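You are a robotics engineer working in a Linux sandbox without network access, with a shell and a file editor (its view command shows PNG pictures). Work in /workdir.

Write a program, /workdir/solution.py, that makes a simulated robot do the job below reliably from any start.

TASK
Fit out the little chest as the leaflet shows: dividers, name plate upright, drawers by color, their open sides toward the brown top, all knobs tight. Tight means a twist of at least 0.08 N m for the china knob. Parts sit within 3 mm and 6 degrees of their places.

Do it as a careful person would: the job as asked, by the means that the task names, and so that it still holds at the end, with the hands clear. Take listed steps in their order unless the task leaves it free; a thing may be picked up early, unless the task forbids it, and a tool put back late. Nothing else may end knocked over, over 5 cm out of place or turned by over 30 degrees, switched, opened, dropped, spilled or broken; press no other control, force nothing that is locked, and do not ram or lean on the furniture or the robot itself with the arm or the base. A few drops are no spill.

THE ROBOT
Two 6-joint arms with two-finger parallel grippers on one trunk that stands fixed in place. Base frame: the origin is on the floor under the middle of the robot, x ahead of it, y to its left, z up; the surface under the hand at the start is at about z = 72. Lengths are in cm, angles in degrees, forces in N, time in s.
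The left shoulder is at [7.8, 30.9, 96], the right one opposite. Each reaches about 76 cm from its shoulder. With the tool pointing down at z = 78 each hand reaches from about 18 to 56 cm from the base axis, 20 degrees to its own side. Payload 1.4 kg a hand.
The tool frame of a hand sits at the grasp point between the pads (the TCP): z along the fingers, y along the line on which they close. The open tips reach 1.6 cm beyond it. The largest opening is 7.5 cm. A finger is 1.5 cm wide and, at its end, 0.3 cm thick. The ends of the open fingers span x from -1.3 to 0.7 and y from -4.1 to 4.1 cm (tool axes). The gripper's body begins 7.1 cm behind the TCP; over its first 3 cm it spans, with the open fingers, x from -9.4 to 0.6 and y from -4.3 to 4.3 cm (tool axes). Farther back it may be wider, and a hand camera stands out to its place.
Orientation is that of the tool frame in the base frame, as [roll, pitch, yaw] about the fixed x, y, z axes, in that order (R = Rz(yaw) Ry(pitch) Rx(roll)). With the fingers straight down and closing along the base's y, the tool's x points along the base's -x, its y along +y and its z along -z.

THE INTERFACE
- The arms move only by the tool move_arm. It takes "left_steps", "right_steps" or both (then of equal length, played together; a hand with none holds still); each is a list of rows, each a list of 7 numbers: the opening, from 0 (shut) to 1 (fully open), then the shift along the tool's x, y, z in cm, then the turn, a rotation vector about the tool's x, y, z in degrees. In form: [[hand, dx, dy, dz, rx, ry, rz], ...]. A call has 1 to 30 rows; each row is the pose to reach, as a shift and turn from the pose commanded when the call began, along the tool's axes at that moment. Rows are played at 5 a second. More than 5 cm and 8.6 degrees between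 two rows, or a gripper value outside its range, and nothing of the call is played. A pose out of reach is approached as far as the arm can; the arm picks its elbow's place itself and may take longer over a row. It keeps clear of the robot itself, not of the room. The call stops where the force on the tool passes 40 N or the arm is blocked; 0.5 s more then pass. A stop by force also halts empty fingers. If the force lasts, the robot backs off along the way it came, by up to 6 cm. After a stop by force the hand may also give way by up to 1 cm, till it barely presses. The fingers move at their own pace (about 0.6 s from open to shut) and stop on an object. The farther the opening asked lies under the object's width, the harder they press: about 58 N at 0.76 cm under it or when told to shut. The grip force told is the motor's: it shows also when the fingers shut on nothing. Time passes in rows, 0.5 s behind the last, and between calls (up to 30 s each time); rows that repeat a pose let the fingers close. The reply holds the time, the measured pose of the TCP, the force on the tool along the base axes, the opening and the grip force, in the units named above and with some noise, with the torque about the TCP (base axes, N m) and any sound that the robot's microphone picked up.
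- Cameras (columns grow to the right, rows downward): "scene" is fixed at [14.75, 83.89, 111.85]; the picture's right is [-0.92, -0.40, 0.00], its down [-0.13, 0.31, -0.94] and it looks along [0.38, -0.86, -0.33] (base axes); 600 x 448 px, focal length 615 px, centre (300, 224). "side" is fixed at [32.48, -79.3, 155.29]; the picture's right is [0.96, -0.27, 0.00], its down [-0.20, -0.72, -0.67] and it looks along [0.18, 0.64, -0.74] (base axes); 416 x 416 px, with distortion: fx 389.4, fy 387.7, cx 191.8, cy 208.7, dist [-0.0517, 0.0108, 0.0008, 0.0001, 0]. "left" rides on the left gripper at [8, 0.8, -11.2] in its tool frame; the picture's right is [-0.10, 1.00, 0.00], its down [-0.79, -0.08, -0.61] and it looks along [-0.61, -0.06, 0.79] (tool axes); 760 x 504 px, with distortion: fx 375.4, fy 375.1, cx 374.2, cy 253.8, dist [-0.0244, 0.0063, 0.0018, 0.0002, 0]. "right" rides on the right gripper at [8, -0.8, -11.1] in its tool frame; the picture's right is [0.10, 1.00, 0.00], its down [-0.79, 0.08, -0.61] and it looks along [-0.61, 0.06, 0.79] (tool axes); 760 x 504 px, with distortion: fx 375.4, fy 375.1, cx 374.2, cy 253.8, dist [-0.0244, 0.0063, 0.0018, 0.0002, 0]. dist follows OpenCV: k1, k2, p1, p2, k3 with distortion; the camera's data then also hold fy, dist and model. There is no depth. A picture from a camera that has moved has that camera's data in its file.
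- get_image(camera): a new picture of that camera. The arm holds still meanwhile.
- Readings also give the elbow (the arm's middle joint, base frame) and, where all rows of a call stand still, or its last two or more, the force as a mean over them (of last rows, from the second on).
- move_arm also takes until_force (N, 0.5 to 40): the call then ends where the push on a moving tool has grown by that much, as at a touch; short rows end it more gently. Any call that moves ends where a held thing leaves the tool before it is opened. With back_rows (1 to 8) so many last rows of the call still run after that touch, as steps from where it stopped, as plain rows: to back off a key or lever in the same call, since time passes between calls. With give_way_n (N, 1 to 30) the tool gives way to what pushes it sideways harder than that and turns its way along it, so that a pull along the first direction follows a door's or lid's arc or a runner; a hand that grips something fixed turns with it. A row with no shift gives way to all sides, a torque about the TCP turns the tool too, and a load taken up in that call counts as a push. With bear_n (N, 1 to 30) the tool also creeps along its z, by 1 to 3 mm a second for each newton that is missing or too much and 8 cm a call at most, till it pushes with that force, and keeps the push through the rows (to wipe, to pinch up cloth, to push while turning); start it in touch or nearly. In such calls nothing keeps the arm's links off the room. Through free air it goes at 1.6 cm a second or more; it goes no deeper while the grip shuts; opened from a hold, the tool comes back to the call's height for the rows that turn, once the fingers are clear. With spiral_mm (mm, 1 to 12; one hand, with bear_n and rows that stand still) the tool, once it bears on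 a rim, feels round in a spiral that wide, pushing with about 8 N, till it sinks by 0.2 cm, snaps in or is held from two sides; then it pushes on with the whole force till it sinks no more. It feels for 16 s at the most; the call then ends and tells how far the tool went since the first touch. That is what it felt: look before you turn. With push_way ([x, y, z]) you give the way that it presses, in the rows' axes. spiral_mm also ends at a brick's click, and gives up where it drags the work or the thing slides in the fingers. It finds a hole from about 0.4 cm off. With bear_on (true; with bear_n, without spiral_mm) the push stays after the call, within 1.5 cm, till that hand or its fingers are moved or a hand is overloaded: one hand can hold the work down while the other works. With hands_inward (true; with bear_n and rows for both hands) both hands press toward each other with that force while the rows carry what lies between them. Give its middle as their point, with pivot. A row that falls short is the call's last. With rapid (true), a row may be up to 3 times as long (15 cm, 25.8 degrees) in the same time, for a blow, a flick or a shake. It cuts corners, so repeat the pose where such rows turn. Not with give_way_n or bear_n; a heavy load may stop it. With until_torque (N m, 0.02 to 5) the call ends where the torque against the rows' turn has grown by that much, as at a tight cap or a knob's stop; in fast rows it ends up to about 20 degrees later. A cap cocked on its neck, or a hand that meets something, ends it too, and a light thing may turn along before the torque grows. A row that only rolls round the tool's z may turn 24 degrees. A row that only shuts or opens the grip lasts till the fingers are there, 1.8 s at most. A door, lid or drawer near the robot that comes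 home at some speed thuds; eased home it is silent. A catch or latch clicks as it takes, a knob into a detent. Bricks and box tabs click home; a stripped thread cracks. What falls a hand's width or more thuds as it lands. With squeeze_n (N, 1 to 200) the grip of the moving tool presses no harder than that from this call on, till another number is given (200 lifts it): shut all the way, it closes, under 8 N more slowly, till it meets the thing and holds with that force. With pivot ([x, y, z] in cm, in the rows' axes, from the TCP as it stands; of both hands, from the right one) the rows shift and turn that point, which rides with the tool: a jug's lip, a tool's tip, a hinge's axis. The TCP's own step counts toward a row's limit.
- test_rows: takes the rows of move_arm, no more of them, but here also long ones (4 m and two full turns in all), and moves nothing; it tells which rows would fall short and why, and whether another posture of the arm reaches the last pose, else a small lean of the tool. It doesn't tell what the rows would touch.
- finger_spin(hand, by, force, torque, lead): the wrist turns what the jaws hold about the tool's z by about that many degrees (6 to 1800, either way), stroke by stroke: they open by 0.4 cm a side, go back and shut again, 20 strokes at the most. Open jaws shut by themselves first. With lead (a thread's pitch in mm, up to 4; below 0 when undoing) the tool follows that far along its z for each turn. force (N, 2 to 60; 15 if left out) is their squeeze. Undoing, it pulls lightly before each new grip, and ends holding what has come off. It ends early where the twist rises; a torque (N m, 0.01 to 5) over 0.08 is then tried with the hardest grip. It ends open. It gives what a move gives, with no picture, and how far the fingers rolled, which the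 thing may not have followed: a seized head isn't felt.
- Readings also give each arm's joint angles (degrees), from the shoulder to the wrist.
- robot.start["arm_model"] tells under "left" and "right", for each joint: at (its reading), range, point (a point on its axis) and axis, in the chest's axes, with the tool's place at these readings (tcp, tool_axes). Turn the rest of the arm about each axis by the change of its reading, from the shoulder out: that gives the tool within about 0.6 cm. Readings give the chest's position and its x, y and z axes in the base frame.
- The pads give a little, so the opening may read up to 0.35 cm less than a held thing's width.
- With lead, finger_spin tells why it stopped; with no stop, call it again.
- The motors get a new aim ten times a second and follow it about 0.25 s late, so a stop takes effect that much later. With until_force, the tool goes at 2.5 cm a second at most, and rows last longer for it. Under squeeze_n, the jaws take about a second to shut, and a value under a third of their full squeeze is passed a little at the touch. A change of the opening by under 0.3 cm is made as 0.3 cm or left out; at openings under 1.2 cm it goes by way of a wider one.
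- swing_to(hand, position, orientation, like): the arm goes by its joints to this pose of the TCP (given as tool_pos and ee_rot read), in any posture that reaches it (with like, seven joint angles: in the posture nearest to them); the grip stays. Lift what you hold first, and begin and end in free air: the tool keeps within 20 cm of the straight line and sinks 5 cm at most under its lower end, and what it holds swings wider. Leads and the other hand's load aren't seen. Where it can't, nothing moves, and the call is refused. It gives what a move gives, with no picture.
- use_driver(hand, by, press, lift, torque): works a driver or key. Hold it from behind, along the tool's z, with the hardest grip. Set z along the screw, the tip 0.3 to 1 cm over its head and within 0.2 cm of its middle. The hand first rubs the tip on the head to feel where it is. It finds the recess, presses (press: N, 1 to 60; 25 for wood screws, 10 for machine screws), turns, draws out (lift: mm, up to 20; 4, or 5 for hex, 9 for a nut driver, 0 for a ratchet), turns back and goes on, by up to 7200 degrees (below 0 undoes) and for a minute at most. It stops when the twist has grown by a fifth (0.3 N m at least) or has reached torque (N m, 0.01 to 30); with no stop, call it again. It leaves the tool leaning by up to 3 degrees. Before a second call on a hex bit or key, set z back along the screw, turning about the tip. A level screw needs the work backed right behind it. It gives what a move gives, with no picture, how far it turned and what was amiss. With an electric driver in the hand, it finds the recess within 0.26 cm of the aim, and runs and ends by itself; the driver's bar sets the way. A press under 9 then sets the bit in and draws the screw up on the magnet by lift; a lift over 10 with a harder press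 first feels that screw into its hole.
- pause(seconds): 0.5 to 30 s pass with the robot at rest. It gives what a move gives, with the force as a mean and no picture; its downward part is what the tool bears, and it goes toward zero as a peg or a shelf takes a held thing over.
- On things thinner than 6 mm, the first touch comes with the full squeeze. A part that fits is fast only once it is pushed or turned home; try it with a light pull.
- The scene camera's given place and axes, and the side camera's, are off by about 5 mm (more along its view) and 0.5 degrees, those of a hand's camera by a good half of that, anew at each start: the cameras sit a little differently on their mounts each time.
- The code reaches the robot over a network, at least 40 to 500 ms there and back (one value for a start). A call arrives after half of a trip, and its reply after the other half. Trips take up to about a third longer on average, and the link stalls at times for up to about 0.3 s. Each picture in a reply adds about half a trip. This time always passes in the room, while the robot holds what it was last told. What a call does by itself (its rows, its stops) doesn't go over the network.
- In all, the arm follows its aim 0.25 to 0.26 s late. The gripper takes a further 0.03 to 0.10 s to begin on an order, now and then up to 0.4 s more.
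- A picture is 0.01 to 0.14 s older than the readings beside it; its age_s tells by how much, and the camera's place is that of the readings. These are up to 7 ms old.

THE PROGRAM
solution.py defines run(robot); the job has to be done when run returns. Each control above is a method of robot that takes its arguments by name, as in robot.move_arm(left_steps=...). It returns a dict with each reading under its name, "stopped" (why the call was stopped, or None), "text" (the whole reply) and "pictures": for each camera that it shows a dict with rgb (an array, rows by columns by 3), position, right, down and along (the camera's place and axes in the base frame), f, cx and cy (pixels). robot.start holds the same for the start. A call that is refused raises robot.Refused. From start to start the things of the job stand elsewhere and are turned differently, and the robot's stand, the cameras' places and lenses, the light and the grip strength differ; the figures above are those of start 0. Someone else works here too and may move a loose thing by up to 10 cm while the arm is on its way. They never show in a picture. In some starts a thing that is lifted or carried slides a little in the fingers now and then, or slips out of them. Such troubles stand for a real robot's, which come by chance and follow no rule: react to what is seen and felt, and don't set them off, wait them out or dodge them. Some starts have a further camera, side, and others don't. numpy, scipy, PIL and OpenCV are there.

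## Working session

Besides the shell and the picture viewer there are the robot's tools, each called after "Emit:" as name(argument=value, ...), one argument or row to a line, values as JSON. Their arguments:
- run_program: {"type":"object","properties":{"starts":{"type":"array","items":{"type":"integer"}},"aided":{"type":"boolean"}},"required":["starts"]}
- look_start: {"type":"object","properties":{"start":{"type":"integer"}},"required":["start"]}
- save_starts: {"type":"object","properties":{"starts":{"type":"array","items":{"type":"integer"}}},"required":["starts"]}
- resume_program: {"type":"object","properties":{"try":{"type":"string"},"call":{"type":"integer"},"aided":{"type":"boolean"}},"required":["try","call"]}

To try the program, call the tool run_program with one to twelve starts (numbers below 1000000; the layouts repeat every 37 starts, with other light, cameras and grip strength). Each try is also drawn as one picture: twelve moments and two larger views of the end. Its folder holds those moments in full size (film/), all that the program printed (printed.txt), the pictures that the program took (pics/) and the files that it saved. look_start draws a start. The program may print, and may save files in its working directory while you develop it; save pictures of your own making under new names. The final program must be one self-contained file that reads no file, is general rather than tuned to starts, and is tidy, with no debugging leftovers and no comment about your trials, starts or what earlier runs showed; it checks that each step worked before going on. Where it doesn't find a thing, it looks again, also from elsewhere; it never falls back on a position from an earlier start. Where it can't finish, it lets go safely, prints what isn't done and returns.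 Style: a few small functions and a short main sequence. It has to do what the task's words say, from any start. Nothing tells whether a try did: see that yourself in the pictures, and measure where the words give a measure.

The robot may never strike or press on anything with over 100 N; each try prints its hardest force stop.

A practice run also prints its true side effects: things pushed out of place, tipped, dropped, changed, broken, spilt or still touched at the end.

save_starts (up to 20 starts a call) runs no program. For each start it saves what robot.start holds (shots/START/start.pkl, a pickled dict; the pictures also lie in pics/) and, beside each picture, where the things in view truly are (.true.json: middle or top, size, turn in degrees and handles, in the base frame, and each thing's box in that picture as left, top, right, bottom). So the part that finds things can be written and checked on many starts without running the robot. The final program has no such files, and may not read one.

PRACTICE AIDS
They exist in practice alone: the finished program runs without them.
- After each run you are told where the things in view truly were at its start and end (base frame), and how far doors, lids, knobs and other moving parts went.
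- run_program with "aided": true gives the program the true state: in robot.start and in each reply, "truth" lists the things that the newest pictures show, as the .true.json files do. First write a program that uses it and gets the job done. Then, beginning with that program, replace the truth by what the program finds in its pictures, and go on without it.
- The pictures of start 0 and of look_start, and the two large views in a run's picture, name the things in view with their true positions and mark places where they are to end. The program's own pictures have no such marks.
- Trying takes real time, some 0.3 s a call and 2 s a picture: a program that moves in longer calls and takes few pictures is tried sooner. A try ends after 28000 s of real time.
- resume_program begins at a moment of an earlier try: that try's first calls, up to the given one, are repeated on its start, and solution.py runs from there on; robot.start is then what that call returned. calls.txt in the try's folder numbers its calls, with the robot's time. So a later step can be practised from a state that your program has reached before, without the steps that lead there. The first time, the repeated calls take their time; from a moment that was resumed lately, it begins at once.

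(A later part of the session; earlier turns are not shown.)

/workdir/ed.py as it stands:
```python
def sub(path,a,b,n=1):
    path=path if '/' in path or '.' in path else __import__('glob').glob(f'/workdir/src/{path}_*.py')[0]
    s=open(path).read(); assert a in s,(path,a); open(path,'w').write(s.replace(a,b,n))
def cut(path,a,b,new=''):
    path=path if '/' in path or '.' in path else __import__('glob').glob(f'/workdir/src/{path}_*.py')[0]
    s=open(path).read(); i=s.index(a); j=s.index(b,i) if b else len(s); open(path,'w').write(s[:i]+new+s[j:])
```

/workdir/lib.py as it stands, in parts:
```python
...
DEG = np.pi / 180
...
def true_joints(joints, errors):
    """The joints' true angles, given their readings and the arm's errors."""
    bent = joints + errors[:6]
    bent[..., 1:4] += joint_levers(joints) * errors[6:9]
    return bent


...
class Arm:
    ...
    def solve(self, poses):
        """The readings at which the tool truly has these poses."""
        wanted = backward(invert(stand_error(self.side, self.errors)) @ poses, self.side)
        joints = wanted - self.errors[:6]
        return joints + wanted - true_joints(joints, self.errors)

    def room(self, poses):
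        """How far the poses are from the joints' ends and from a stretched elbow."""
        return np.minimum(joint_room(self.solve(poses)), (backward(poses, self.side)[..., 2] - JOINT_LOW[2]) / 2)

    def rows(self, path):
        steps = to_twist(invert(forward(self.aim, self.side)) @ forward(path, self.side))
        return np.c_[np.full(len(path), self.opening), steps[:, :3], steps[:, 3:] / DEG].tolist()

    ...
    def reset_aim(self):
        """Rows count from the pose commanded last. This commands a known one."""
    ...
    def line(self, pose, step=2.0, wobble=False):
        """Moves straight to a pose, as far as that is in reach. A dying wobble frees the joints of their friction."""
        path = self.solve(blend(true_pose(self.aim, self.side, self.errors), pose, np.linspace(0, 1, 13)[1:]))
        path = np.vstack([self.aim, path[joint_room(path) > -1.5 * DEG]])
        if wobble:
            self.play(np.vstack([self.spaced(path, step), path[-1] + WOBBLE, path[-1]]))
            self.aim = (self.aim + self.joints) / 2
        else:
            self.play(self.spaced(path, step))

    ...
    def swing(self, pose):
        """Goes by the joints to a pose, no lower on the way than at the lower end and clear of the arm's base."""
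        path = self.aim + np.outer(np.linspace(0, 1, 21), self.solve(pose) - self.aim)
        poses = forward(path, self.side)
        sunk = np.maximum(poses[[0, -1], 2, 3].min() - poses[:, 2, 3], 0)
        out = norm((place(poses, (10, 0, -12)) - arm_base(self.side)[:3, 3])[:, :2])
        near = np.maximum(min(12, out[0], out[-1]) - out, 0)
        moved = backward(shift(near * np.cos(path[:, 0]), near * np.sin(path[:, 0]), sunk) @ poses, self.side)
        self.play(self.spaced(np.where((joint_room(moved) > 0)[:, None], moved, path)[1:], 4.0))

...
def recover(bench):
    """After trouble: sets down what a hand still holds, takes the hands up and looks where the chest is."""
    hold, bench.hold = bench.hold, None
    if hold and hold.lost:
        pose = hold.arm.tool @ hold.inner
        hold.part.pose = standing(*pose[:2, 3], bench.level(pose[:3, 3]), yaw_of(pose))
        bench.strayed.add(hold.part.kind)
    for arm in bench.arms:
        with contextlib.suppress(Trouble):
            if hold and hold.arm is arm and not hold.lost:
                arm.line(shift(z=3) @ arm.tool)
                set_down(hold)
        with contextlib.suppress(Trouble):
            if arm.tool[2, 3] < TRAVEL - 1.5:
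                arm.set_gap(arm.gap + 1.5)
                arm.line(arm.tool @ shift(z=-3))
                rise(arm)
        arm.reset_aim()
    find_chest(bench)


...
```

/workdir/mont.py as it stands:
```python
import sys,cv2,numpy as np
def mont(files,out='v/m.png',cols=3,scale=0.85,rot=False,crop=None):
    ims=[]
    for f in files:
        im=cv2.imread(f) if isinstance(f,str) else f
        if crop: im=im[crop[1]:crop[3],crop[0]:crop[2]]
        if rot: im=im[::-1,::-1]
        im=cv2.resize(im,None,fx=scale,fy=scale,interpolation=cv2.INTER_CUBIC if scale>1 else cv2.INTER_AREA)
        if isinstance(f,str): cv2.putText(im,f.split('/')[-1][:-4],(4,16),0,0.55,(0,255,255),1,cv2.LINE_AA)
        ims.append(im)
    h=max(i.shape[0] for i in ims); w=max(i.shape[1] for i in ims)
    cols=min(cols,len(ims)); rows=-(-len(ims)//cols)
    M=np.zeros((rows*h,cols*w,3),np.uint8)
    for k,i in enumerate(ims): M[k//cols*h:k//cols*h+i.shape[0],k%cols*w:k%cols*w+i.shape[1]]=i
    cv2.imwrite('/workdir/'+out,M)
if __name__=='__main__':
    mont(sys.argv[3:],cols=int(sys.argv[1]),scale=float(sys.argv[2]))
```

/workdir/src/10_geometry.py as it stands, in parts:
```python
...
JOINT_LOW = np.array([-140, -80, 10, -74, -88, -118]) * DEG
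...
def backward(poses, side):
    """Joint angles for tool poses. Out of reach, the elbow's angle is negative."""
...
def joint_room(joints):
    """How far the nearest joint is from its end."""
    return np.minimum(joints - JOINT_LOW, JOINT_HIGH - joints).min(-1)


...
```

```bash
cd /workdir && cat src/60_find* src/55_bench*; cat dl.py ed.py build.py; sed -n 1,60p t18.py
```

```text
# ---------------------------------------------------------------- finding things

STEP = 0.5
MAP_X, MAP_Y = np.meshgrid(np.arange(5, 85, STEP), np.arange(-70, 80, STEP), indexing="ij")
BOARD_PAINT = (0.1, 0.09, 0.25)
CLEAR, DOUBTFUL = 0.68, 0.5


def mosaics(views, paint, heights):
    """Maps of how like the paint the views show each place, at each of the heights."""
    points = np.stack(np.broadcast_arrays(MAP_X, MAP_Y, np.reshape(heights, (-1, 1, 1))), -1).astype(np.float32)
    sums = np.zeros(points.shape[:-1] + (2,), np.float32)
    for view in views:
        nearness = (1 + np.square(points - view.eye).sum(-1, keepdims=True) / 30 ** 2) ** -3
        sums += nearness * view.sample(np.dstack([view.likeness(paint), view.free]), view.project(points))
    return sums[..., 0] / (sums[..., 1] + 0.005)


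def find_boards(views):
    """The poses of the two boards on which the parts were laid out."""
    wood = np.minimum(2 * mosaics(views, BOARD_PAINT, BOARD)[0], 1)
    around = np.stack(np.meshgrid(*[np.arange(-22, 22.1, STEP)] * 2, indexing="ij"), -1)
    yaws = np.arange(180) * DEG
    outlines = (off_board(turn("z", yaw), around) for yaw in yaws)
    scores = np.array([cv2.filter2D(wood, -1, -np.sin(out.clip(-3, 3) * np.pi / 3)) for out in outlines])
    boards = []
    for _ in range(2):
        way, *cell = np.unravel_index(scores.argmax(), scores.shape)
        boards.append(standing(MAP_X[*cell], MAP_Y[*cell], TABLE, yaws[way]))
        scores[:, np.hypot(MAP_X - MAP_X[*cell], MAP_Y - MAP_Y[*cell]) < 22] = 0
    return boards


def paint_spots(bench, kind, views):
    """Points at which the views agree in showing the kind's paint, the clearest first."""
    heights = TABLE + np.array([1.5, 2.7, 4.2, 5.7] + [7.3, 9, 10.6] * (kind in bench.strayed))
    maps = np.array([cv2.GaussianBlur(one, (0, 0), min(kind.shape.radius, 4) * 0.3 / STEP)
                     for one in mosaics(views, kind.paint, heights)])
    places = np.dstack([MAP_X, MAP_Y])
    maps[4:] *= norm(places - bench.chest.middle[:2]) < 13
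    best = maps.max(0)
    best -= cv2.blur(best, (int(4 * kind.shape.radius / STEP),) * 2)
    best *= np.clip((14 - bench.beyond(places)) / 10, 0, 1)
    peaks = (best == cv2.dilate(best, np.ones((5, 5)))) & (best > 0.02)
    return np.c_[MAP_X[peaks], MAP_Y[peaks], heights[maps.argmax(0)[peaks]]][np.argsort(-best[peaks])]


def best_views(views, point, radius, covers, count=4):
    """The views that show most of what lies around the point, and from nearest."""
    around = point + min(radius, 4) * np.array(circle(0, 0, 0, 1, 8) + [(0, 0, 0)] * 4)
    merits = np.array([(view.shows(around, covers).mean() - 0.5) / norm(view.eye - point) ** 2 for view in views])
    return [views[index] for index in np.argsort(-merits)[:count] if merits[index] > 0]


def fit_upright(shape, pose, view, spread, covers, **options):
    """A fit whose spread is given in the room's axes: sideways, in height, in lean and in turn."""
    spread = np.array(spread)[[0, 0, 1, 2, 2, 3]] * [1, 1, 1, DEG, DEG, DEG]
    return fit_shape(shape, pose, view, spread, covers=covers, axes=shift(*place(pose, shape.middle)), **options)


def merge_fits(shape, fits, views, prior):
    """One pose from a fit in each view: the mean turn, where the lines of sight meet."""
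    weights = np.array([max(fit.quality - 0.5, 0.01) ** 2 for fit in fits])
    middles = [place(fit.pose, shape.middle) for fit in fits]
    sights = [unit(middle - view.eye) for middle, view in zip(middles, views)]
    across = [weight * (np.eye(3) - 0.98 * np.outer(sight, sight)) for weight, sight in zip(weights, sights)]
    pull = np.diag([0, 0, 0.03 * weights.sum()])
    middle = np.linalg.solve(sum(across) + pull, sum(map(np.dot, across, middles)) + pull @ place(prior, shape.middle))
    pose = shift(*middle)
    pose[:3, :3] = Rotation.from_matrix([fit.pose[:3, :3] for fit in fits]).mean(weights).as_matrix()
    return pose @ shift(*-shape.middle)


def paint_match(kind, pose, views, covers):
    """How well the views show the kind's paint on the first box of its shape, from 0 to 1."""
    low, high = kind.shape.boxes[0]
    cube = np.c_[*grid(*[np.linspace(0, 1, 2 + round(size / 0.5)) for size in high - low])]
    skin = carry(pose, low + (high - low) * cube[(cube % 1 == 0).sum(1) == 1])
    tones = np.vstack([view.tones_at(skin)[view.shows(skin, [*covers, (pose, kind.shape.boxes)])] for view in views])
    return np.exp(-(norm((np.median(tones, 0) - kind.paint) / PAINT_SPREAD) / 5.5) ** 4) if len(tones) else 0.0


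def fit_in_views(kind, pose, views, covers):
    """Fits a part to all the views at once. Wrong paint lowers the quality."""
    shape = kind.resting
    for spread in ((0.7, 0.4, 6, 6), (0.4, 0.3, 4, 4)):
        pose = merge_fits(shape, [fit_upright(shape, pose, view, spread, covers) for view in views], views, pose)
    fits = [fit_upright(shape, pose, view, (0.2, 0.15, 1.5, 1.5), covers, reaches=(4, 3, 2)) for view in views]
    counts = np.array([fit.count for fit in fits]) + 1e-6
    quality = np.average([fit.quality for fit in fits], weights=counts) * paint_match(kind, pose, views, covers)
    return Fit(pose, quality * min(counts.sum() / 30 / shape.radius, 1), counts.sum(), sum(fit.strain for fit in fits))


def likely_poses(kind, poses, view, spread, covers):
    """Of poses that are roughly in place, the few that fit a view's edges best and don't have the wrong paint."""
    shape = kind.resting
    scans = sorted((scan(shape, pose, view, shape.radius * 0.7, covers) for pose in poses), key=lambda one: -one[0])
    fits = [fit_upright(shape, pose, view, spread, covers) for _, pose in scans[:8 + len(poses) // 25]]
    fits.sort(key=lambda fit: (paint_match(kind, fit.pose, [view], covers) < 0.2, -fit.evidence))
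    return [fit.pose for fit in fits[:3]]


def recognize(bench, kind, spot, views, rests, guesses=()):
    """The best fit of the kind near a spot, in whichever of the ways it rests there.
    A drawer on the chest may have sunk part way into a cell."""
    covers, shape = bench.covers(), kind.shape
    ground, spread = bench.ground(kind, spot), (1, 0.4, 8, 8)
    if kind in DRAWERS and ground > BOARD:
        ground, spread = ground - 1.7, (1, 1.5, 8, 8)
    poses = [shift(*spot[:2] - place(rest, kind.spot)[:2], ground) @ rest for rest in rests]
    firsts = [*guesses, *(pose for view in views[:2] for pose in likely_poses(kind, poses, view, spread, covers))]
    fits = [fit_in_views(kind, pose, views, covers) for pose in firsts]
    leans = lean_of(np.array([*rests, *guesses]))
    fits = [fit for fit in fits if vacant(bench, kind, place(fit.pose, shape.middle))
            and abs(lean_of(fit.pose) - leans).min() < 14 * DEG]
    return max(fits, key=lambda fit: fit.evidence, default=Fit(poses[0], 0.0, 0))


def vacant(bench, kind, point):
    """Whether a loose part of the kind can be at the point, as no known thing is."""
    ground = bench.ground(kind, point)
    return point[2] > ground - 2 and bench.clearance(np.array([[*point[:2], ground + 1.5]]))[0] > 0.1


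def any_rests(shape):
    """Poses on the ground that are turned every way."""
    poses = from_twist(np.c_[np.zeros((1500, 3)), Rotation.random(1500, 0).as_rotvec()])
    return shift(z=-carry(poses, shape.points)[..., 2].min(1)) @ poses


def find_parts(bench, kind, views):
    """Adds the missing parts of a kind to the bench, as far as the views show them."""
    spots = [spot for spot in paint_spots(bench, kind, views)[:30] if vacant(bench, kind, spot)]
    tries, doubtful = [(spot, kind.rests) for spot in spots], []
    if kind in bench.strayed and kind.shape in (DRAWER, PLATE):
        tries += [(spot, any_rests(kind.shape)) for spot in spots[:3]]
    for spot, rests in tries:
        while len(bench.known(kind)) < kind.count and vacant(bench, kind, spot):
            fit = recognize(bench, kind, spot, best_views(views, spot, kind.shape.radius, bench.covers()), rests)
            if fit.quality < CLEAR + 0.05:
                doubtful += [fit] if fit.quality > DOUBTFUL else []
                break
            bench.parts.append(Part(kind, fit.pose))
    for fit in sorted(doubtful, key=lambda fit: -fit.evidence):
        if len(bench.known(kind)) < kind.count and vacant(bench, kind, place(fit.pose, kind.shape.middle)):
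            bench.parts.append(Part(kind, fit.pose))


def open_side_vote(view, pose, covers):
    """Above 0 if the view shows that a drawer is open toward its y. The inside is darker than the walls' edges,
    and its shade changes from top to bottom, as the grain of the closed side doesn't."""
    eye = place(invert(pose), view.eye)
    side = np.sign(eye[1])
    facing = side * unit(eye - [0, 2.2 * side, 2.5])[1]
    face = carry(pose, np.c_[*grid(np.arange(-23, 24) * 0.1, [2.2 * side], np.arange(38) * 0.1)])
    seen = view.shows(face, [*covers, (pose, DRAWER.boxes)])
    tones = np.ma.array(view.tones_at(face)[:, 0], mask=~seen).reshape(47, 38)
    inside = tones[5:-5, 8:]
    steps = np.ma.hstack([tones[0, 8:] - inside[0], tones[-1, 8:] - inside[-1], tones[5:-5, 2] - inside[:, 0]])
    if steps.count() < 30:
        return 0.0
    hollow = steps.mean() + (inside.T - inside.mean(1)).std()
    return side * np.clip((hollow - 0.22) / 0.06, -2, 2) * seen.mean() * np.clip((facing - 0.2) / 0.25, 0, 1)


@cache
def word_pattern():
    drawn = cv2.putText(np.zeros((60, 260), np.uint8), "COLORS", (10, 45), cv2.FONT_HERSHEY_TRIPLEX, 1.5, 255, 3)
    x, y, width, height = cv2.boundingRect(drawn)
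    word = np.float32(drawn[y - 8:y + height + 8, x:x + width])
    word = cv2.GaussianBlur(cv2.resize(word, (64, 16), interpolation=cv2.INTER_AREA), (0, 0), 0.8)
    return word - word.mean(1, keepdims=True)


def word_area(view, pose, covers):
    """The shades where a plate's word would be, less the mean of each line, and how well that place shows, from 0 to 1."""
    y, x = grid(np.arange(11.5, -12, -1) * 0.05, np.arange(-37.5, 38) * 0.05)
    points = carry(pose, np.c_[x, y, np.ones_like(x)])
    shades = view.tones_at(points)[:, 0].reshape(24, 76)
    faced = unit(place(invert(pose), view.eye))[2] > 0.35
    return shades - shades.mean(1, keepdims=True), view.shows(points, covers).mean() * faced


def word_vote(view, pose, covers):
    """Above 0 if the view shows that the plate's word stands upright toward its y."""
    shades, shown = word_area(view, pose, covers)
    upright, reverse = (cv2.matchTemplate(one.copy(), word_pattern(), cv2.TM_CCOEFF_NORMED).max()
                        for one in (shades, shades[::-1, ::-1]))
    return 5 * (upright - reverse) * shown


def right_way_round(bench, kind, pose, views):
    """The pose, turned round or over if the views show that, and how clearly they show it."""
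    vote, covers = {DRAWER: open_side_vote, PLATE: word_vote}.get(kind.shape), bench.covers()
    if vote is None:
        return pose, np.inf
    sights = [(view, fit_upright(kind.shape, pose, view, (0.3, 0.2, 2, 2), covers).pose, covers) for view in views]
    if kind is NAME_PLATE and kind in bench.strayed:
        contrasts = [shades[:, 8:-8].std() for shades, shown in itertools.starmap(word_area, sights) if shown > 0.9]
        if max(contrasts, default=1) < 0.07:
            return pose @ tipped("x", 180, 1), np.inf
    total = sum(itertools.starmap(vote, sights))
    return pose @ turn("z", np.pi * (total < 0)), abs(total)


# ---------------------------------------------------------------- what stands on the table

BOARD_HALF = np.array([14, 11])


def off_board(board, points):
    """How far outside a board the points lie."""
    return (abs((points[..., :2] - board[:2, 3]) @ board[:2, :2]) - BOARD_HALF).max(-1)


class Bench:
    """The arms, and all that is known to be on the table.
    A part of one of the `strayed` kinds may lie in any way, and on the chest too."""

    def __init__(self, arms, chest, boards):
        self.arms, self.boards = arms, boards
        self.chest = Part(FRAME, chest)
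        self.parts = [self.chest]
        self.hold = None
        self.strayed = set()
        self.chance = np.random.default_rng(0)
        corners = np.array(rectangle(-BOARD_HALF[0], BOARD_HALF[0], -BOARD_HALF[1], BOARD_HALF[1], 0))
        self.outline = ConvexHull(carry(np.array(boards), corners).reshape(-1, 3)[:, :2]).equations

    def known(self, kind):
        return [part for part in self.parts if part.kind is kind]

    def loose(self, kind):
        return [part for part in self.known(kind) if part.seat is None]

    def fitted(self):
        return [part for part in self.parts if part.seat is not None]

    def move_chest(self, pose):
        self.chest.pose = pose
        for part in self.fitted():
            part.pose = pose @ part.seat

    def covers(self, *but):
        return [(part.pose, part.shape.boxes) for part in self.parts if part not in but]

    def off_boards(self, points):
        return np.min([off_board(board, points) for board in self.boards], 0)

    def level(self, points):
        return np.where(self.off_boards(points) < 0, BOARD, TABLE)

    def ground(self, kind, point):
        """The height on which a loose part of the kind would lie at the point."""
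        x, y, _ = place(invert(self.chest.pose), point)
        on_chest = kind in self.strayed and abs(x) < 9.8 and -6 < y < 9.1
        return TABLE + RIM + 0.7 if on_chest else self.level(point)

    def beyond(self, points):
        """How far the points lie outside the ground that the two boards span."""
        return (points[..., :2] @ self.outline[:, :2].T + self.outline[:, 2]).max(-1)

    def clearance(self, points, *but):
        """How far the points are from the things on the table, up to 3 cm."""
        room = np.full(points.shape[:-1], 3.0)
        for part in self.parts:
            if part not in but:
                near = outside(part.middle + np.outer([-1, 1], [part.shape.radius + 3] * 3), points) < 0
                local = carry(invert(part.pose), points[near])
                for box in [part.shape.bounds] if part.seat is None else part.shape.boxes:
                    room[near] = np.minimum(room[near], outside(box, local))
        return room


from lib import *
import pickle
np.set_printoptions(precision=2,suppress=True,linewidth=200)
def load(run):
    d=pickle.load(open(f'/workdir/runs/{run}/data.pkl','rb'))
    return d
def view_of(d,e,errors=None,mask=True):
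    er,mount,rm=d['arms'][e['h']]
    if errors is not None: er=errors
    pic=dict(e['pic']); pic['rgb']=cv2.imdecode(pic['rgb'],1)
    tool=true_pose(e['joints'],1 if e['h']=='left' else -1,er)
    v=View(pic,tool@mount); v.tool=tool; v.raw=cv2.undistort(pic['rgb'],np.array([[v.focal[0],0,v.centre[0]],[0,v.focal[1],v.centre[1]],[0,0,1]]),np.array(pic['dist'],float))
    if mask: v.mask_gripper(tool,e['gap'])
    return v
def crop(v,pt,r=60,s=5,shapes=(),gamma=1):
    c=v.project(np.array(pt,float)).round().astype(int)
    src=getattr(v,'raw',None)
    if src is None: src=v.rgb.clip(0,255).astype(np.uint8)
    im=cv2.copyMakeBorder(src[:,:,::-1],300,300,300,300,0)
    c=np.clip(c,[-200,-200],[960,700])
    im=im[c[1]+300-r:c[1]+300+r,c[0]+300-r:c[0]+300+r]
    im=cv2.resize(im,None,fx=s,fy=s,interpolation=cv2.INTER_CUBIC)
    if gamma!=1: im=(255*(im/255.)**gamma).astype(np.uint8)
    for k,(sh,pose) in enumerate(shapes):
        P,_=sh.edges(carry(invert(pose),v.eye[None])[0])
        for p in (v.project(carry(pose,P))-c+r+.5)*s-.5: cv2.circle(im,tuple((p*4).round().astype(int)),4,[(0,255,0),(255,0,0),(0,0,255)][k%3],-1,cv2.LINE_AA,2)
    return np.ascontiguousarray(im[::-1,::-1])
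STARTS=[37,38,41,43,49,51,57,63,65,66,69,72]
def dataset(s,run='029'):
    d=load(f'{run}_start{s}')
    V=[view_of(d,e) for e in d['log'] if e['masked']]
    H=[e['h'] for e in d['log'] if e['masked']]
    for h in ('left','right'):
        own=[v for v,k in zip(V,H) if k==h]; w=table_color(own)
        for v in own: v.white=w
    return d,V
def sub(path,a,b,n=1):
    path=path if '/' in path or '.' in path else __import__('glob').glob(f'/workdir/src/{path}_*.py')[0]
    s=open(path).read(); assert a in s,(path,a); open(path,'w').write(s.replace(a,b,n))
def cut(path,a,b,new=''):
    path=path if '/' in path or '.' in path else __import__('glob').glob(f'/workdir/src/{path}_*.py')[0]
    s=open(path).read(); i=s.index(a); j=s.index(b,i) if b else len(s); open(path,'w').write(s[:i]+new+s[j:])
import glob,sys,os
def lib(): return ''.join(open(f).read() for f in sorted(glob.glob('/workdir/src/*.py')))
src=lib()
open('/workdir/lib.py','w').write(src)
extra=''.join(open(f).read()+'\n' for f in sys.argv[1:])
if extra or 'def run(' in src: open('/workdir/solution.py','w').write(src.rstrip()+'\n'+('\n\n'+extra if extra else ''))
from c5 import *
from mont import mont
import glob,re
ims=[]
for s in (148,155,160,162):
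    d=load('042_start%d'%s); L=open('runs/042_start%d/log.txt'%s).read().split('\n')
    for k,l in enumerate(L):
        if "knob: it doesn't go in" in l:
            j=max(i for i in range(k) if 'LOCATE' in L[i]); print(s,L[j-1],L[j],L[j+1],L[j+2],L[j+3],L[j+4],L[j+5],sep='\n')
            idx=eval(L[j-1].split('pics')[1]); idx+=[idx[1]+1,idx[1]+2]
            for i in idx:
                e=d['log'][i]; v=view_of(d,e); P=[p for n,p in e['fits'] if n=='KNOB']
                ims.append(crop(v,place(P[0],(0,0,1.2)),40,4,[(KNOB,P[0])]))
mont(ims,cols=4,scale=1)
```

```bash
cd /workdir && cat src/20_vision*; grep -n "KNOB" -A6 src/40_shapes*|head -60
```

```text
# ---------------------------------------------------------------- pictures and edge fitting

NO_BOXES = np.zeros((0, 2, 3))
COLOR_AXES = np.float32([[1 / 3, 1, 0.5], [1 / 3, -1, 0.5], [1 / 3, 0, -1]])
PAINT_SPREAD = np.float32([0.25, 0.06, 0.08])
FINGER_OUTSIDE = np.array([[0.61, 0.295, 1.45], [0.61, 0.75, -1.1], [0.61, 1.21, -2.2], [0.61, 2.134, -4.4]])
FINGER_INSIDE = np.array([[0.3, 0.01, 1.65], [-0.514, 0.01, 1.6], [-1.144, 0.0, 0.9], [-1.929, 0.01, 0.0],
                          [-3.113, 0.095, -1.3], [-4.366, 0.178, -2.7]])
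FINGER_TIP = np.array([[0.61, 0.05, 1.56], [0.61, 0.16, 1.56]])


def on_finger(points, side, gap):
    return (np.asarray(points) + [0, gap / 2, 0]) * [1, side, 1]


class Shape:
    """Points along a thing's edges with the pieces of edge they stand for, and boxes that fill it, in its own axes."""

    def __init__(self, lines, boxes=NO_BOXES, step=0.25):
        points, tangents = [], []
        for line in lines:
            for a, b in itertools.pairwise(np.array(line, float)):
                count = max(1, round(norm(b - a) / step))
                points.append(a + np.outer((np.arange(count) + 0.5) / count, b - a))
                tangents.append(np.tile((b - a) / count, (count, 1)))
        self.points, self.tangents = np.vstack(points), np.vstack(tangents)
        self.boxes = np.sort(np.array(boxes, float), axis=1)
        low, high = self.points.min(0), self.points.max(0)
        self.middle, self.radius = (low + high) / 2, norm(high - low) / 2

    @property
    def bounds(self):
        return np.array([self.boxes[:, 0].min(0), self.boxes[:, 1].max(0)])

    @property
    def corners(self):
        return np.c_[*grid(*self.bounds.T)]

    def edges(self, eye):
        """The edge points that the thing itself doesn't hide from the eye, and their pieces of edge."""
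        seen = ~behind(self.points, eye, self.boxes)
        return self.points[seen], self.tangents[seen]


def behind(points, eye, boxes):
    """Which points one of the boxes hides from the eye."""
    enter, leave = 0.0, 1.0
    for axis in range(3):
        ray = eye[axis] - points[:, axis] + 1e-9
        first = (boxes[:, :1, axis] + 0.01 - points[:, axis]) / ray
        second = (boxes[:, 1:, axis] - 0.01 - points[:, axis]) / ray
        enter, leave = np.maximum(enter, np.minimum(first, second)), np.minimum(leave, np.maximum(first, second))
    return (leave > enter).any(0)


def uncovered(points, eye, covers):
    """Which points lie behind none of the covers, which are pairs of a pose and boxes."""
    seen = np.ones(len(points), bool)
    for pose, boxes in covers:
        local = carry(invert(pose), np.vstack([points, eye]))
        seen &= ~behind(local[:-1], local[-1], boxes)
    return seen


def finger_shape(gap, step=0.15):
    lines = [on_finger(line, side, gap) for side in (-1, 1) for line in (FINGER_OUTSIDE, FINGER_INSIDE, FINGER_TIP)]
    return Shape(lines, step=step)


class View:
    """A picture without distortion, the camera's pose, and the mask of what the gripper leaves free."""

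    def __init__(self, picture, camera, white=0.0):
        self.focal = np.array([picture["f"], picture.get("fy", picture["f"])])
        self.centre = np.array([picture["cx"], picture["cy"]])
        lens = np.c_[np.r_[np.diag(self.focal), [[0, 0]]], [*self.centre, 1]]
        bend = np.array(picture.get("dist", np.zeros(5)), float)
        self.straight = cv2.undistort(np.ascontiguousarray(picture["rgb"]), lens, bend)
        self.free = cv2.erode((self.straight.max(2) > 0).astype(np.uint8), np.ones((7, 7)), borderValue=0)
        self.camera, self.white = camera, white

    @property
    @lru_cache(maxsize=5)
    def rgb(self):
        return cv2.GaussianBlur(self.straight.astype(np.float32), (0, 0), 0.6)

    def mask_gripper(self, tool, gap):
        root = [[0.61, 2.7, -5.3], [0.61, 2.8, -7.5], [0.61, 0, -7.5], [-8.6, 0.3, -7.5]]
        finger = np.vstack([FINGER_TIP, FINGER_OUTSIDE, root, FINGER_INSIDE[::-1]])
        body = [[0.8, -7, -6.1], [0.8, 7, -6.1], [2, 7, -10.5], [2, -7, -10.5]]
        hidden = np.zeros_like(self.free)
        for outline in (on_finger(finger, -1, gap), on_finger(finger, 1, gap), np.array(body)):
            cv2.fillPoly(hidden, [self.project(carry(tool, outline)).round().astype(np.int32)], 1)
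        self.free[cv2.dilate(hidden, np.ones((7, 7))) > 0] = 0

    @property
    def eye(self):
        return self.camera[:3, 3]

    def tones(self, rgb):
        """Brightness, redness and yellowness on a log scale, as against the table's."""
        return np.log(rgb + 8) @ COLOR_AXES - np.float32(self.white)

    def tones_at(self, points):
        return self.tones(self.sample(self.rgb, self.project(points)))

    def likeness(self, paint):
        """How much more each pixel is like the paint than like the table, from 0 to 1."""
        tones = self.tones(self.rgb)
        like, like_table = (np.exp(-0.5 * np.square(off / PAINT_SPREAD).sum(2))
                            for off in (tones - np.float32(paint), tones))
        return np.maximum(like - like_table, 0) * self.free

    def project(self, points):
        local = (points - self.eye) @ self.camera[:3, :3]
        return local[..., :2] / np.maximum(local[..., 2:], 0.5) * self.focal + self.centre

    def on_level(self, pixels, height):
        """The points at a height that the pixels show."""
        flat = (pixels - self.centre) / self.focal
        rays = np.concatenate([flat, np.ones_like(flat[..., :1])], -1) @ self.camera[:3, :3].T
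        return self.eye + rays * (height - self.eye[2]) / np.minimum(rays[..., 2:], -1e-3)

    def sample(self, image, pixels):
        """The image's values at an array of pixels; zero outside the picture."""
        rows = np.asarray(pixels, np.float32).reshape(-1, 2)
        padded = np.resize(rows, (len(rows) // 1024 + 1, 1024, 2))
        values = cv2.remap(image, padded, None, cv2.INTER_LINEAR)
        return values.reshape(-1, *image.shape[2:])[:len(rows)].reshape(pixels.shape[:-1] + image.shape[2:])

    def shows(self, points, covers=()):
        return (self.sample(self.free, self.project(points)) > 0) & uncovered(points, self.eye, covers)

    def find_edges(self, points, tangents, reach):
        """Across each point: the normal, the pixel of the likeliest edge within reach, how clear that edge is,
        and the point's share of the outline."""
        pixels = self.project(points)
        pieces = self.project(points + tangents) - pixels
        along = unit(pieces)
        normals = along[:, ::-1] * [-1, 1]
        offsets = np.arange(-reach - 1, reach + 1.1, 0.5)
        across = pixels[:, None] + normals[:, None] * offsets[:, None]
        profile = sum(self.sample(self.rgb, across + step * along[:, None]) for step in (-1, 0, 1)) / 3
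        slope = norm(profile[:, 2:] - profile[:, :-2])
        before, here, after = slope[:, :-2], slope[:, 1:-1], slope[:, 2:]
        peaks = (here > before) & (here >= after) & (here > 3) & (self.sample(self.free, across[:, 2:-2]) > 0)
        places = offsets[2:-2] + 0.25 * peaks * (before - after) / np.where(peaks, before - 2 * here + after, -1)
        merit = peaks * np.minimum(here, 25) * np.exp(-0.5 * (places / (0.6 * reach)) ** 2)
        best = np.arange(len(points)), merit.argmax(1)
        clear = peaks[best] * np.minimum(here[best] / 14, 1)
        return normals, pixels + normals * places[best][:, None], clear, np.minimum(norm(pieces) / 4, 2)

    @lru_cache(maxsize=4)
    def edge_maps(self, shrink):
        """Of the shrunk picture, for each of 8 directions: how well an edge that runs this way shows nearby."""
        small, free = (cv2.resize(image, None, fx=1 / shrink, fy=1 / shrink, interpolation=cv2.INTER_AREA)
                       for image in (np.sqrt(self.rgb + 10), self.free.astype(np.float32)))
        slope = cv2.Sobel(small, -1, 1, 0) + 1j * cv2.Sobel(small, -1, 0, 1)
        doubled = (slope ** 2).sum(2)
        size, angle = np.sqrt(abs(doubled)), np.angle(doubled)
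        strength = np.minimum(size / 4, 1) * size / (cv2.dilate(size, np.ones((3, 3))) + 0.01) * (free > 0.99)
        maps = []
        for way in range(8):
            match = np.maximum(-np.cos(angle - way * np.pi / 4), 0) ** 4
            near = cv2.GaussianBlur(cv2.dilate((strength * match).astype(np.float32), np.ones((3, 3))), (0, 0), 1.0)
            maps.append(np.pad((near - 0.6 * cv2.blur(near, (21, 21)) - 0.1) * free, 1).astype(np.float16))
        return np.array(maps)


def scan(shape, pose, view, radius, covers=()):
    """Slides a shape over the view, by a radius in cm at most. Gives its best score and the pose that has it."""
    middle = place(pose, shape.middle)
    scale = view.focal[0] / max((middle - view.eye) @ view.camera[:3, 2], 5)
    shrink = int(np.clip(shape.radius * scale / 28 + 0.5, 1, 6))
    maps = view.edge_maps(shrink)
    points, tangents = shape.edges(place(invert(pose), view.eye))
    seen = uncovered(carry(pose, points), view.eye, covers)
    points, tangents = carry(pose, points[seen]), tangents[seen] @ pose[:3, :3].T
    pixels = view.project(points)
    along = view.project(points + tangents) - pixels
    ways = np.round(np.arctan2(along[:, 1], along[:, 0]) * 8 / np.pi).astype(int) % 8
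    reach = int(radius * scale / shrink / 2) + 1
    steps = 2 * np.arange(-reach, reach + 1)
    columns, rows = np.round((pixels.T + 0.5) / shrink + 0.5).astype(int)[:, :, None] + steps
    looked_up = maps[ways[:, None, None], rows.clip(0, maps.shape[1] - 1)[:, :, None],
                     columns.clip(0, maps.shape[2] - 1)[:, None]]
    scores = np.tensordot(norm(along), looked_up, 1) / (norm(along).sum() + 1)
    row, column = np.unravel_index(scores.argmax(), scores.shape)
    moved = view.on_level(view.project(middle) + shrink * steps[[column, row]], middle[2])
    return scores.max(), shift(*moved - middle) @ pose


@dataclass
class Fit:
    pose: np.ndarray
    quality: float
    count: float
    strain: float = 0.0

    @property
    def evidence(self):
        return (self.quality - 0.4) * self.count - self.strain


def match_edges(shape, frame, inner, view, reach, covers):
    """The shape's visible edge points in the frame's axes, and the edges that the view has near them."""
    pose = frame @ inner
    points, tangents = shape.edges(place(invert(pose), view.eye))
    seen = view.shows(carry(pose, points), covers)
    found = view.find_edges(carry(pose, points[seen]), tangents[seen] @ pose[:3, :3].T, reach)
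    return view, carry(inner, points[seen]), *found


def edge_errors(frame, view, points, normals, targets):
    """How far the edges lie from the projected points, and how that changes with a twist of the frame."""
    to_camera = invert(view.camera) @ frame
    local = carry(to_camera, points)
    pull = normals * view.focal / local[:, 2:]
    pull = np.c_[pull, -(pull * local[:, :2]).sum(1) / local[:, 2]] @ to_camera[:3, :3]
    return ((targets - view.project(carry(frame, points))) * normals).sum(1), np.c_[pull, np.cross(points, pull)]


def fit_shape(shape, pose, view, spread, reaches=(8, 5, 3, 2), covers=(), anchor=None, axes=None):
    """Moves a shape onto the edges in a view. The spread tells how far it may lie from the anchor,
    along and about the given axes. Both are the first pose unless they are given."""
    anchor = pose if anchor is None else anchor
    axes = anchor if axes is None else axes
    inner = invert(axes) @ anchor
    frame = pose @ invert(inner)
    stiffness = np.diag(1 / np.square(spread))
    for reach in reaches:
        *match, clear, shares = match_edges(shape, frame, inner, view, reach, covers)
        if shares.sum() < 6:
            return Fit(pose, 0.0, 0)
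        for _ in range(2):
            errors, slopes = edge_errors(frame, *match)
            weighted = slopes.T * clear * shares / (1 + (4 * errors / reach) ** 2)
            back = stiffness @ to_twist(invert(frame) @ axes)
            frame = frame @ from_twist(np.linalg.solve(weighted @ slopes + stiffness, weighted @ errors + back))
    strain = np.square(to_twist(invert(axes) @ frame) / spread).sum() / 2
    return Fit(frame @ inner, np.average(clear * (abs(errors) < 1), weights=shares), shares.sum(), strain)


def best_fit(shape, poses, view, spread, tries=20, **options):
    """The best fit from the poses, and from chance poses near the best one while that isn't clear."""
    options.setdefault("anchor", poses[0])
    best = max((fit_shape(shape, pose, view, spread, **options) for pose in poses), key=lambda fit: fit.evidence)
    chance = np.random.default_rng(0)
    for _ in range(tries):
        if best.quality > 0.92:
            break
        centre = shift(*place(best.pose, shape.middle))
        steps = chance.normal(size=7)
        sight = centre[:3, 3] - view.eye
        twist = np.r_[norm(sight) * 0.007 * steps[:3] + sight * 0.03 * steps[3], np.median(spread[3:]) * steps[4:] / 2]
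        fit = fit_shape(shape, centre @ from_twist(twist) @ invert(centre) @ best.pose, view, spread, **options)
        best = max(best, fit, key=lambda fit: fit.evidence)
    return best


def table_color(views):
    """The commonest color in the views."""
    colors = np.vstack([view.tones(view.rgb[::4, ::4][view.free[::4, ::4] > 0]) + view.white for view in views])
    common = np.median(colors, 0)
    for _ in range(6):
        common = colors[norm((colors - common) / PAINT_SPREAD) < 1].mean(0)
    return common


def loose(cm, degrees):
    """A spread that is the same along all axes."""
    return np.array([cm] * 3 + [degrees * DEG] * 3)


119:        if shape is not KNOB:
120-            shown = FRONT if shape is DRAWER else shape
121-            whole.points = np.vstack([whole.points, carry(seat, shown.points[::2])])
122-            whole.tangents = np.vstack([whole.tangents, shown.tangents[::2] @ seat[:3, :3].T])
123-    return whole
124-
125-
--
131:KNOB = KnobShape()
132-
133-
```

```bash
cd /workdir && cat > e50.py <<'EOF'
from ed import *
cut('30','    def room(self, poses):','    def rows(self','''    def leeway(self, joints):
        """How far the joints are from their ends, both as they read and as they truly stand."""
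        return np.minimum(joint_room(joints), joint_room(true_joints(joints, self.errors)))

    def room(self, poses):
        """How far the poses are from the joints' ends and from a stretched elbow."""
        return np.minimum(self.leeway(self.solve(poses)), (backward(poses, self.side)[..., 2] - JOINT_LOW[2]) / 2)

''')
sub('30','path[joint_room(path) > -1.5 * DEG]','path[self.leeway(path) > -1.5 * DEG]')
sub('30','(joint_room(moved) > 0)','(self.leeway(moved) > 0)')
sub('80','''            if hold and hold.arm is arm and not hold.lost:
''','''            if hold and hold.arm is arm and not hold.lost:
                arm.reset_aim()
''')
EOF
python e50.py && python build.py dev_log.py && sed -n 60,118p src/40_shapes.py; cat t15.py; grep -n "short divider" -B2 -A40 runs/042_start149/log.txt | sed -n 1,130p | cut -c1-200
```

```text
    """A drawer's front alone, the whole drawer, and that with the inner edges of its open side.
    It stands on its origin's level with its front up, y points to its open side."""
    front = [line for z in (4.29, 5.17) for side in (-1, 1) for line in (
        [(-2.6, 2.42 * side, z), (2.6, 2.42 * side, z)], [(2.82 * side, -2.2, z), (2.82 * side, 2.2, z)])]
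    body = [rectangle(-2.56, 2.56, -2.2, 2.2, 0)] + [[(x, y, 0), (x, y, 4.25)] for x in (-2.56, 2.56) for y in (-2.2, 2.2)]
    hollow = [[(-2.25, 2.2, 4.2), (-2.25, 2.2, 0.33), (2.25, 2.2, 0.33), (2.25, 2.2, 4.2)]]
    boxes = [[(-2.82, -2.42, 4.29), (2.82, 2.42, 5.17)], [(-2.56, -2.2, 0), (2.56, 2.2, 4.3)],
             [(-0.3, -0.3, 5), (0.3, 0.3, 6.2)]]
    return Shape(front, boxes), Shape(front + body, boxes), Shape(front + body + hollow, boxes)


class KnobShape(Shape):
    """A knob stands on its origin. It is a turned body, so its outline depends on the eye."""
    RADII = np.array([0, 0.3, 0.8, 0.62, 0.62, 1.0, 1.15, 1.13, 0.8, 0])
    HEIGHTS = np.array([0, 0, 0, 0.5, 0.95, 1.15, 1.45, 1.93, 2.3, 2.4])

    def __init__(self):
        super().__init__([[(0, 0, 0), (0, 0, 2.8)]], [[(-1, -1, 1), (1, 1, 2.4)], [(-0.7, -0.7, 0), (0.7, 0.7, 1)]])
        way = np.arange(32) * np.pi / 16
        outward = np.c_[np.cos(way), np.sin(way), 0 * way]
        self.rings = self.RADII[:, None, None] * outward + self.HEIGHTS[:, None, None] * [0, 0, 1]
        self.points = self.rings[:, ::4].reshape(-1, 3)
        self.around = np.cross([0, 0, np.pi / 16], self.rings)
        self.upward = np.diff(self.rings, axis=0) / 2

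    def edges(self, eye):
        facing = (np.cross(self.around[2], self.upward) * (eye - self.rings[1:])).sum(2) > 0
        on_ring = facing[:-1] != facing[1:]
        on_ring[:2] |= facing[0]
        on_ring[6] |= unit(eye)[2] > 0.65
        on_ring[2:4] = False
        on_band = (facing != np.roll(facing, 1, axis=1)) & (self.RADII[1:] * self.RADII[:-1] > 0)[:, None]
        starts, pieces = self.rings[:-1][on_band], self.upward[on_band]
        points = np.vstack([self.rings[1:-1][on_ring], starts + 0.5 * pieces, starts + 1.5 * pieces])
        tangents = np.vstack([self.around[1:-1][on_ring], pieces, pieces])
        rises = (self.HEIGHTS[:, None] - points[:, 2]) / (eye[2] - points[:, 2] + 1e-9)
        crossings = points[:, :2] + rises[..., None] * (eye - points)[:, :2]
        hidden = ((rises > 1e-6) & (norm(crossings) < self.RADII[:, None] - 0.02)).any(0)
        return points[~hidden], tangents[~hidden]


def rail_shape(divider):
    """The rails on a board between which a divider stands at first."""
    half = divider.bounds[1, 0] - 1
    return Shape([rectangle(-half, half, -1.15, 1.15, 1.35)], [[(-half, -1.15, 0), (half, 1.15, 1.35)]])


def hidden_by(cover, shape):
    """The shape, with the cover standing round it."""
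    both = copy.copy(shape)
    both.boxes = np.unique(np.vstack([shape.boxes, cover.boxes]), axis=0)
    return both


def filled(chest, seats):
    """The chest's shape with the parts in it, which are pairs of a seat and a shape. Knobs only hide edges."""
    whole = copy.copy(chest)
    for seat, shape in seats:
        whole.boxes = np.vstack([whole.boxes, np.sort(carry(seat, shape.boxes), axis=1)])
from c5 import *
import glob,re
J={'left':[],'right':[]}; rows=[]
for r in sorted(glob.glob('runs/04[012]_start*'))+sorted(glob.glob('runs/038_start*')):
    run=r[5:]; d=load(run)
    for e in d['log']: J[e['h']].append(np.r_[e['joints'],e['aim']]/DEG)
    L=open(r+'/log.txt').read()
    for blk in re.split(r'\d+/\d+s CP \d+ ',L)[1:]:
        name=blk.split('\n')[0]
        if 'divider' in name and run[:3]>='041':
            offs=[l for l in blk.split('\n') if ' off [' in l]
            feels=[l for l in offs if ' q[' not in l]
            if offs:
                i=int(re.search(r'#(\d+)',offs[min(1,len(offs)-1)])[1]); e=d['log'][i]
                rows.append((e['joints'][2]/DEG,run,name[:5],e['h'][0],(e['joints']/DEG).round(),len(feels)))
for h in J:
    A=np.array(J[h]); print(h,len(A)); print(np.sort(A[:,:6],0)[[0,2,10,-11,-3,-1]].round(1)); print(A[np.argsort(-A[:,9])[:5]].round(1)[:,[3,9]].T)
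for r in sorted(rows,key=lambda r:r[0]): print(*r[1:])
26-128/277s   HEIGHT #45 long divider -0.03 
27-128/277s DRAG [34.28  9.  ] -106 None
28:128/277s CP 2 short divider
29-137/300s  close q0.80 vote inf pics [46, 47]
30:137/300s LOCATE short divider [ 43.2 -26.5  75.1] l0 y2 
31-137/300s  plan right w0.5 slant0 lean0 roll1 room38 -> SEAT [35.1 11.8] l0
32-142/307s   sight #48 [-0.04  0.12 -0.04] paint 0.99
33-144/308s   sight #49 [ 0.07  0.02 -0.04] paint 0.98
34-146/315s   grasped [-0.04 -0.02 -0.02 -0.12 -0.21 -0.02] gap 0.43
35-149/317s   held #50 q[0.9] [-0.1  0.   0.1 -0.1  0.8 -0.1] gap 0.43
36-152/323s   SIDE #51 [np.float64(0.65)] [-0.29 -0.05  0.05 -0.3   1.06 -0.12]
37-158/337s    #52 off [ 0.66  0.36  7.04 -0.43 -8.8  -0.14] cq0.80 [-0.2  0.6 -0. ] q[0.76] [-0.2  0.   0.2  0.3  0.4  0.1] 
38-160/343s    #53 off [ 0.73  0.23  6.23  0.46 -8.31  0.05] cq0.82 [ 0.   0.4 -0.1] q[0.79] [-0.2  0.   0.3  0.3  0.4  0.1] 
39-162/349s    #54 off [-0.09 -0.06  5.   -0.03 -7.81  0.2 ] cq0.72 [-0.   0.2 -0.1]  
40-165/352s    #55 off [-0.19 -0.08  7.37 -0.04 -7.83 -0.39] cq0.77 [-0.1  0.1  0.1] q[0.68] [-0.1 -0.  -0.   0.   0.2  0.5] 
41-167/358s    #56 off [-0.16  0.06  6.56  0.22 -8.23 -0.23] cq0.75 [-0.  -0.2  0.1] q[0.68] [-0.1 -0.  -0.   0.   0.2  0.5] 
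42-169/364s    #57 off [-0.4  -0.35  5.19 -0.42 -7.4   0.08] cq0.71 [ 0.1 -0.2 -0.2]  
43-172/367s    #58 off [-0.02  0.33  6.09  0.69 -8.08 -0.17] cq0.75 [-0.1  0.   0.1] q[0.7] [-0.1 -0.  -0.1  0.2  0.2  0.7] 
44-174/373s    #59 off [ 0.27  0.    6.77  0.25 -8.28  0.21] cq0.78 [ 0.1  0.3 -0.1] q[0.67 0.77] [-0.1 -0.  -0.1  0.1  0.3  0.7] 
45-176/380s    #60 off [-0.17 -0.13  5.21 -0.58 -7.4   0.12] cq0.72 [ 0.1 -0.5 -0.1]  
46-182/393s   SIDE #61 [np.float64(0.68)] [-0.76 -0.05 -0.33 -0.25  6.24 -0.2 ]
47-188/407s    #62 off [ 0.23 -0.61  7.56 -2.82 -6.61  0.28] cq0.80 [-0.1  0.6  0.3] q[0.78] [0.  0.  0.1 0.3 6.4 0.1] 
48-190/413s    #63 off [ 0.78 -1.17  7.05 -3.35 -7.2   0.07] cq0.81 [-0.   0.2 -0.1] q[0.8] [-0.   0.   0.1  0.4  6.3  0.2] 
49-192/419s    #64 off [ 0.73 -1.78  7.23 -4.44 -6.7   0.54] cq0.83 [ 0.1  0.2 -0.1] q[0.84] [-0.   0.   0.1  0.3  6.3  0.1] 
50-194/425s    #65 off [ 0.49 -1.7   6.04 -3.96 -6.74  0.07] cq0.79 [-0.1 -0.   0.2] q[0.78] [0.  0.  0.1 0.3 6.5 0.1] 
51-196/431s    #66 off [ 0.55  0.11  4.04  1.23 -9.17 -0.49] cq0.86 [ 0.9 -0.2  0.6]  
52-199/434s    #67 off [ 0.05 -0.97  5.77 -1.75 -8.21  0.11] cq0.81 [ 0.   0.2 -0. ] q[0.81] [ 0.  -0.   0.1  0.4  6.   0.1] 
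53-201/440s    #68 off [-0.97 -1.85  6.91 -4.02 -6.16  0.19] cq0.74 [-0.  -0.1  0. ] q[0.84] [0.  0.  0.1 0.3 6.  0.1] 
54-206/450s    #69 off [-0.07  1.3   7.14  1.56 -8.69 -0.33] cq0.79 [ 0.1 -0.7  0.1] q[0.86] [ 0.1 -0.   0.   0.2  5.8  0.1] 
55-208/456s    #70 off [ 0.65  1.79  6.88  3.   -8.88  0.08] cq0.85 [ 0.  -0.1 -0.2] q[0.87] [ 0.1 -0.  -0.1  0.1  6.3  0.1] 
56-210/463s    #71 off [ 0.61  1.97  4.82  2.69 -9.69 -0.53] cq0.86 [-0.  -0.3  0.1]  
57-216/470s    #72 off [ 0.84  1.82  6.61  3.33 -9.18 -0.14] cq0.87 [-0.   0.3 -0.1] q[0.81] [ 0.1 -0.  -0.1  0.1  6.3  0.1] 
58-218/476s    #73 off [ 0.87  1.36  6.78  2.18 -9.07 -0.24] cq0.87 [ 0.1  0.2 -0.1] q[0.84] [ 0.  -0.  -0.   0.3  6.5  0.1] 
59-220/482s    #74 off [ 0.62  0.56  6.4   1.01 -9.11 -0.06] cq0.83 [-0.   0.2  0.1] q[0.81] [0.  0.  0.1 0.2 6.  0.1] 
60-222/488s    #75 off [-0.25 -0.28  5.19 -0.24 -7.68  0.08] cq0.79 [-0.   0.1 -0. ]  
61-228/501s   SIDE #76 [np.float64(0.71)] [-0.29 -0.03 -0.34 -0.07  4.93 -0.12]
62-234/515s    #77 off [-1.01 -1.26  8.88 -5.39 -4.85  0.79] cq0.79 [ 0.  -0.2  0.2] q[0.73] [ 0.1 -0.   0.1 -0.1 11.2 -0.1] 
63-236/521s    #78 off [-0.8  -1.87  8.7  -5.99 -4.66  0.88] cq0.80 [-0.   0.1  0. ] q[0.83] [ 0.2 -0.  -0.1 -0.2 11.6 -0.2] 
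64-241/531s    #79 off [ 0.28  0.44  8.21 -2.11 -7.56  0.13] cq0.85 [ 0.2 -0.3 -0.2] q[0.83] [ 0.1 -0.   0.1  0.1 10.9 -0. ] 
65-244/538s    #80 off [ 0.69  1.38  4.7   1.42 -9.15 -0.2 ] cq0.88 [-0.1  0.2  0. ]  
66:245/540s !! short divider: it doesn't enter the grooves
67-251/552s   SIDE #81 [np.float64(0.69)] [ 0.04 -0.04  0.01 -0.22 -0.81 -0.17]
68:265/578s CP 3 short divider
69-273/590s  close q0.08 vote inf pics [84, 85]
70-280/612s  close q0.79 vote inf pics [86, 87]
71:280/612s LOCATE short divider [ 43.4 -31.7  75.1] l0 y2 
72-280/612s  plan right w0.5 slant0 lean0 roll-6 room38 -> SEAT [33.3  5.4] l0
73-285/618s   sight #88 [ 0.04  0.11 -0.04] paint 0.99
74-287/620s   sight #89 [ 0.07  0.01 -0.03] paint 0.98
75-289/626s   grasped [ 0.1  -0.01  0.05  0.12  0.07 -0.14] gap 0.43
76-292/629s   held #90 q[0.88] [-0.2 -0.  -0.   0.  -0.1 -0.1] gap 0.43
77-295/635s   SIDE #91 [np.float64(0.74)] [-0.45 -0.06 -0.25 -0.4   4.18 -0.37]
78-300/644s    #92 off [-0.01  0.29  7.4   0.7  -8.34  0.84] cq0.88 [-0.   0.2 -0.3] q[0.78] [-0.1 -0.  -0.   0.1  4.3  0. ] 
79-302/649s    #93 off [-0.01 -0.27  6.29 -0.6  -8.51  0.31] cq0.87 [-0.  0. -0.] q[0.72] [-0.1 -0.  -0.   0.   3.9 -0. ] 
80-304/655s    #94 off [ 0.19  0.05  4.91  0.18 -8.67  0.14] cq0.92 [-0.  -0.2  0.1]  
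81-306/661s    #95 off [-0.07  0.03  3.75  0.19  1.26 -0.02] cq0.84 [ 0.  -0.  -0.2]  
82-307/665s    sink [-0.03  0.05  2.64  0.43  0.15 -0.18] 
83-308/667s    sink [-0.02  0.06  1.7   0.54  0.16 -0.17] 
84-309/670s    sink [ 0.01  0.06  0.89  0.14 -0.07 -0.18] 
85-310/672s    sink [-0.04  0.06  0.3   0.34  0.03 -0.17] 
86-310/672s   let go tz 0.00 [-0.3, -0.6, 1.4]
87:313/676s   HEIGHT #96 short divider 0.04 
88-313/676s DRAG [34.05  8.48] -105 None
89:313/676s CP 4 short divider
90:313/676s !! SEARCH short divider
91-386/843s  close q0.22 vote inf pics [114, 115]
92-394/862s  close q0.48 vote inf pics [116, 117]
93-402/882s  close q0.41 vote inf pics [118, 119]
94-410/898s  close q0.41 vote inf pics [120, 121]
95-418/921s  close q0.47 vote inf pics [122, 123]
96:418/921s !! short divider: it can't be made out
97-425/936s DRAG [33.88  8.46] -105 None
98:425/936s CP 5 short divider
99-433/955s  close q0.47 vote inf pics [125, 126]
100-439/970s  close q0.37 vote inf pics [127, 128]
101-446/991s  close q0.35 vote inf pics [129, 130]
102-454/1008s  close q0.47 vote inf pics [131, 132]
103:454/1008s !! SEARCH short divider
104-483/1067s  close q0.34 vote inf pics [138, 139]
105:483/1067s !! short divider: it can't be made out
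106-489/1089s DRAG [34.09  8.17] -105 None
107:489/1089s CP 6 short divider
108:489/1089s !! SEARCH short divider
109-601/1381s  close q0.06 vote inf pics [170, 171]
110-609/1406s  close q0.27 vote inf pics [172, 173]
111:609/1406s !! SEARCH short divider
112-637/1466s  close q0.36 vote inf pics [179, 180]
113-645/1485s  close q0.37 vote inf pics [181, 182]
114:645/1485s !! SEARCH short divider
115-Traceback (most recent call last):
116-  File "solution.py", line 2275, in run
117-    else: _run(robot)
118-          ~~~~^^^^^^^
119-  File "solution.py", line 2165, in run
120-    do_step(bench, step)
121-    ~~~~~~~^^^^^^^^^^^^^
122-  File "solution.py", line 2148, in do_step
123-    part = seated[0] if seated else fit_part(bench, kind, seat, step.insert)
124-                                    ~~~~~~~~^^^^^^^^^^^^^^^^^^^^^^^^^^^^^^^^
125-  File "solution.py", line 2214, in g
126-    r=f(*a,**k)
127-  File "solution.py", line 2125, in fit_part
128-    part = locate(bench, kind, part)
129-  File "solution.py", line 2214, in g
130-    r=f(*a,**k)
131-  File "solution.py", line 1586, in locate
132-    search(bench, kind, near)
133-    ~~~~~~^^^^^^^^^^^^^^^^^^^
134-  File "solution.py", line 2213, in g
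135-    s=before(*a,**k) if before else None
136-      ~~~~~~^^^^^^^^
137-  File "solution.py", line 2227, in <lambda>
138-    wrap(None,'search',None,lambda b,kind,near: (print('SEARCH',kind.name),_rc(b)))
139-                                                                           ~~~^^^
140-  File "solution.py", line 2239, in _rc
141-    if DEV['troubles']>globals().get('MAXT',7) or DEV['t']>4800: raise SystemError('too many troubles')
142-                                                                 ^^^^^^^^^^^^^^^^^^^^^^^^^^^^^^^^^^^^^^
143-SystemError: too many troubles
144-645/1485s !! SystemError('too many troubles')
145-645/1485s !! END real 2062s pics 183 open 14
```

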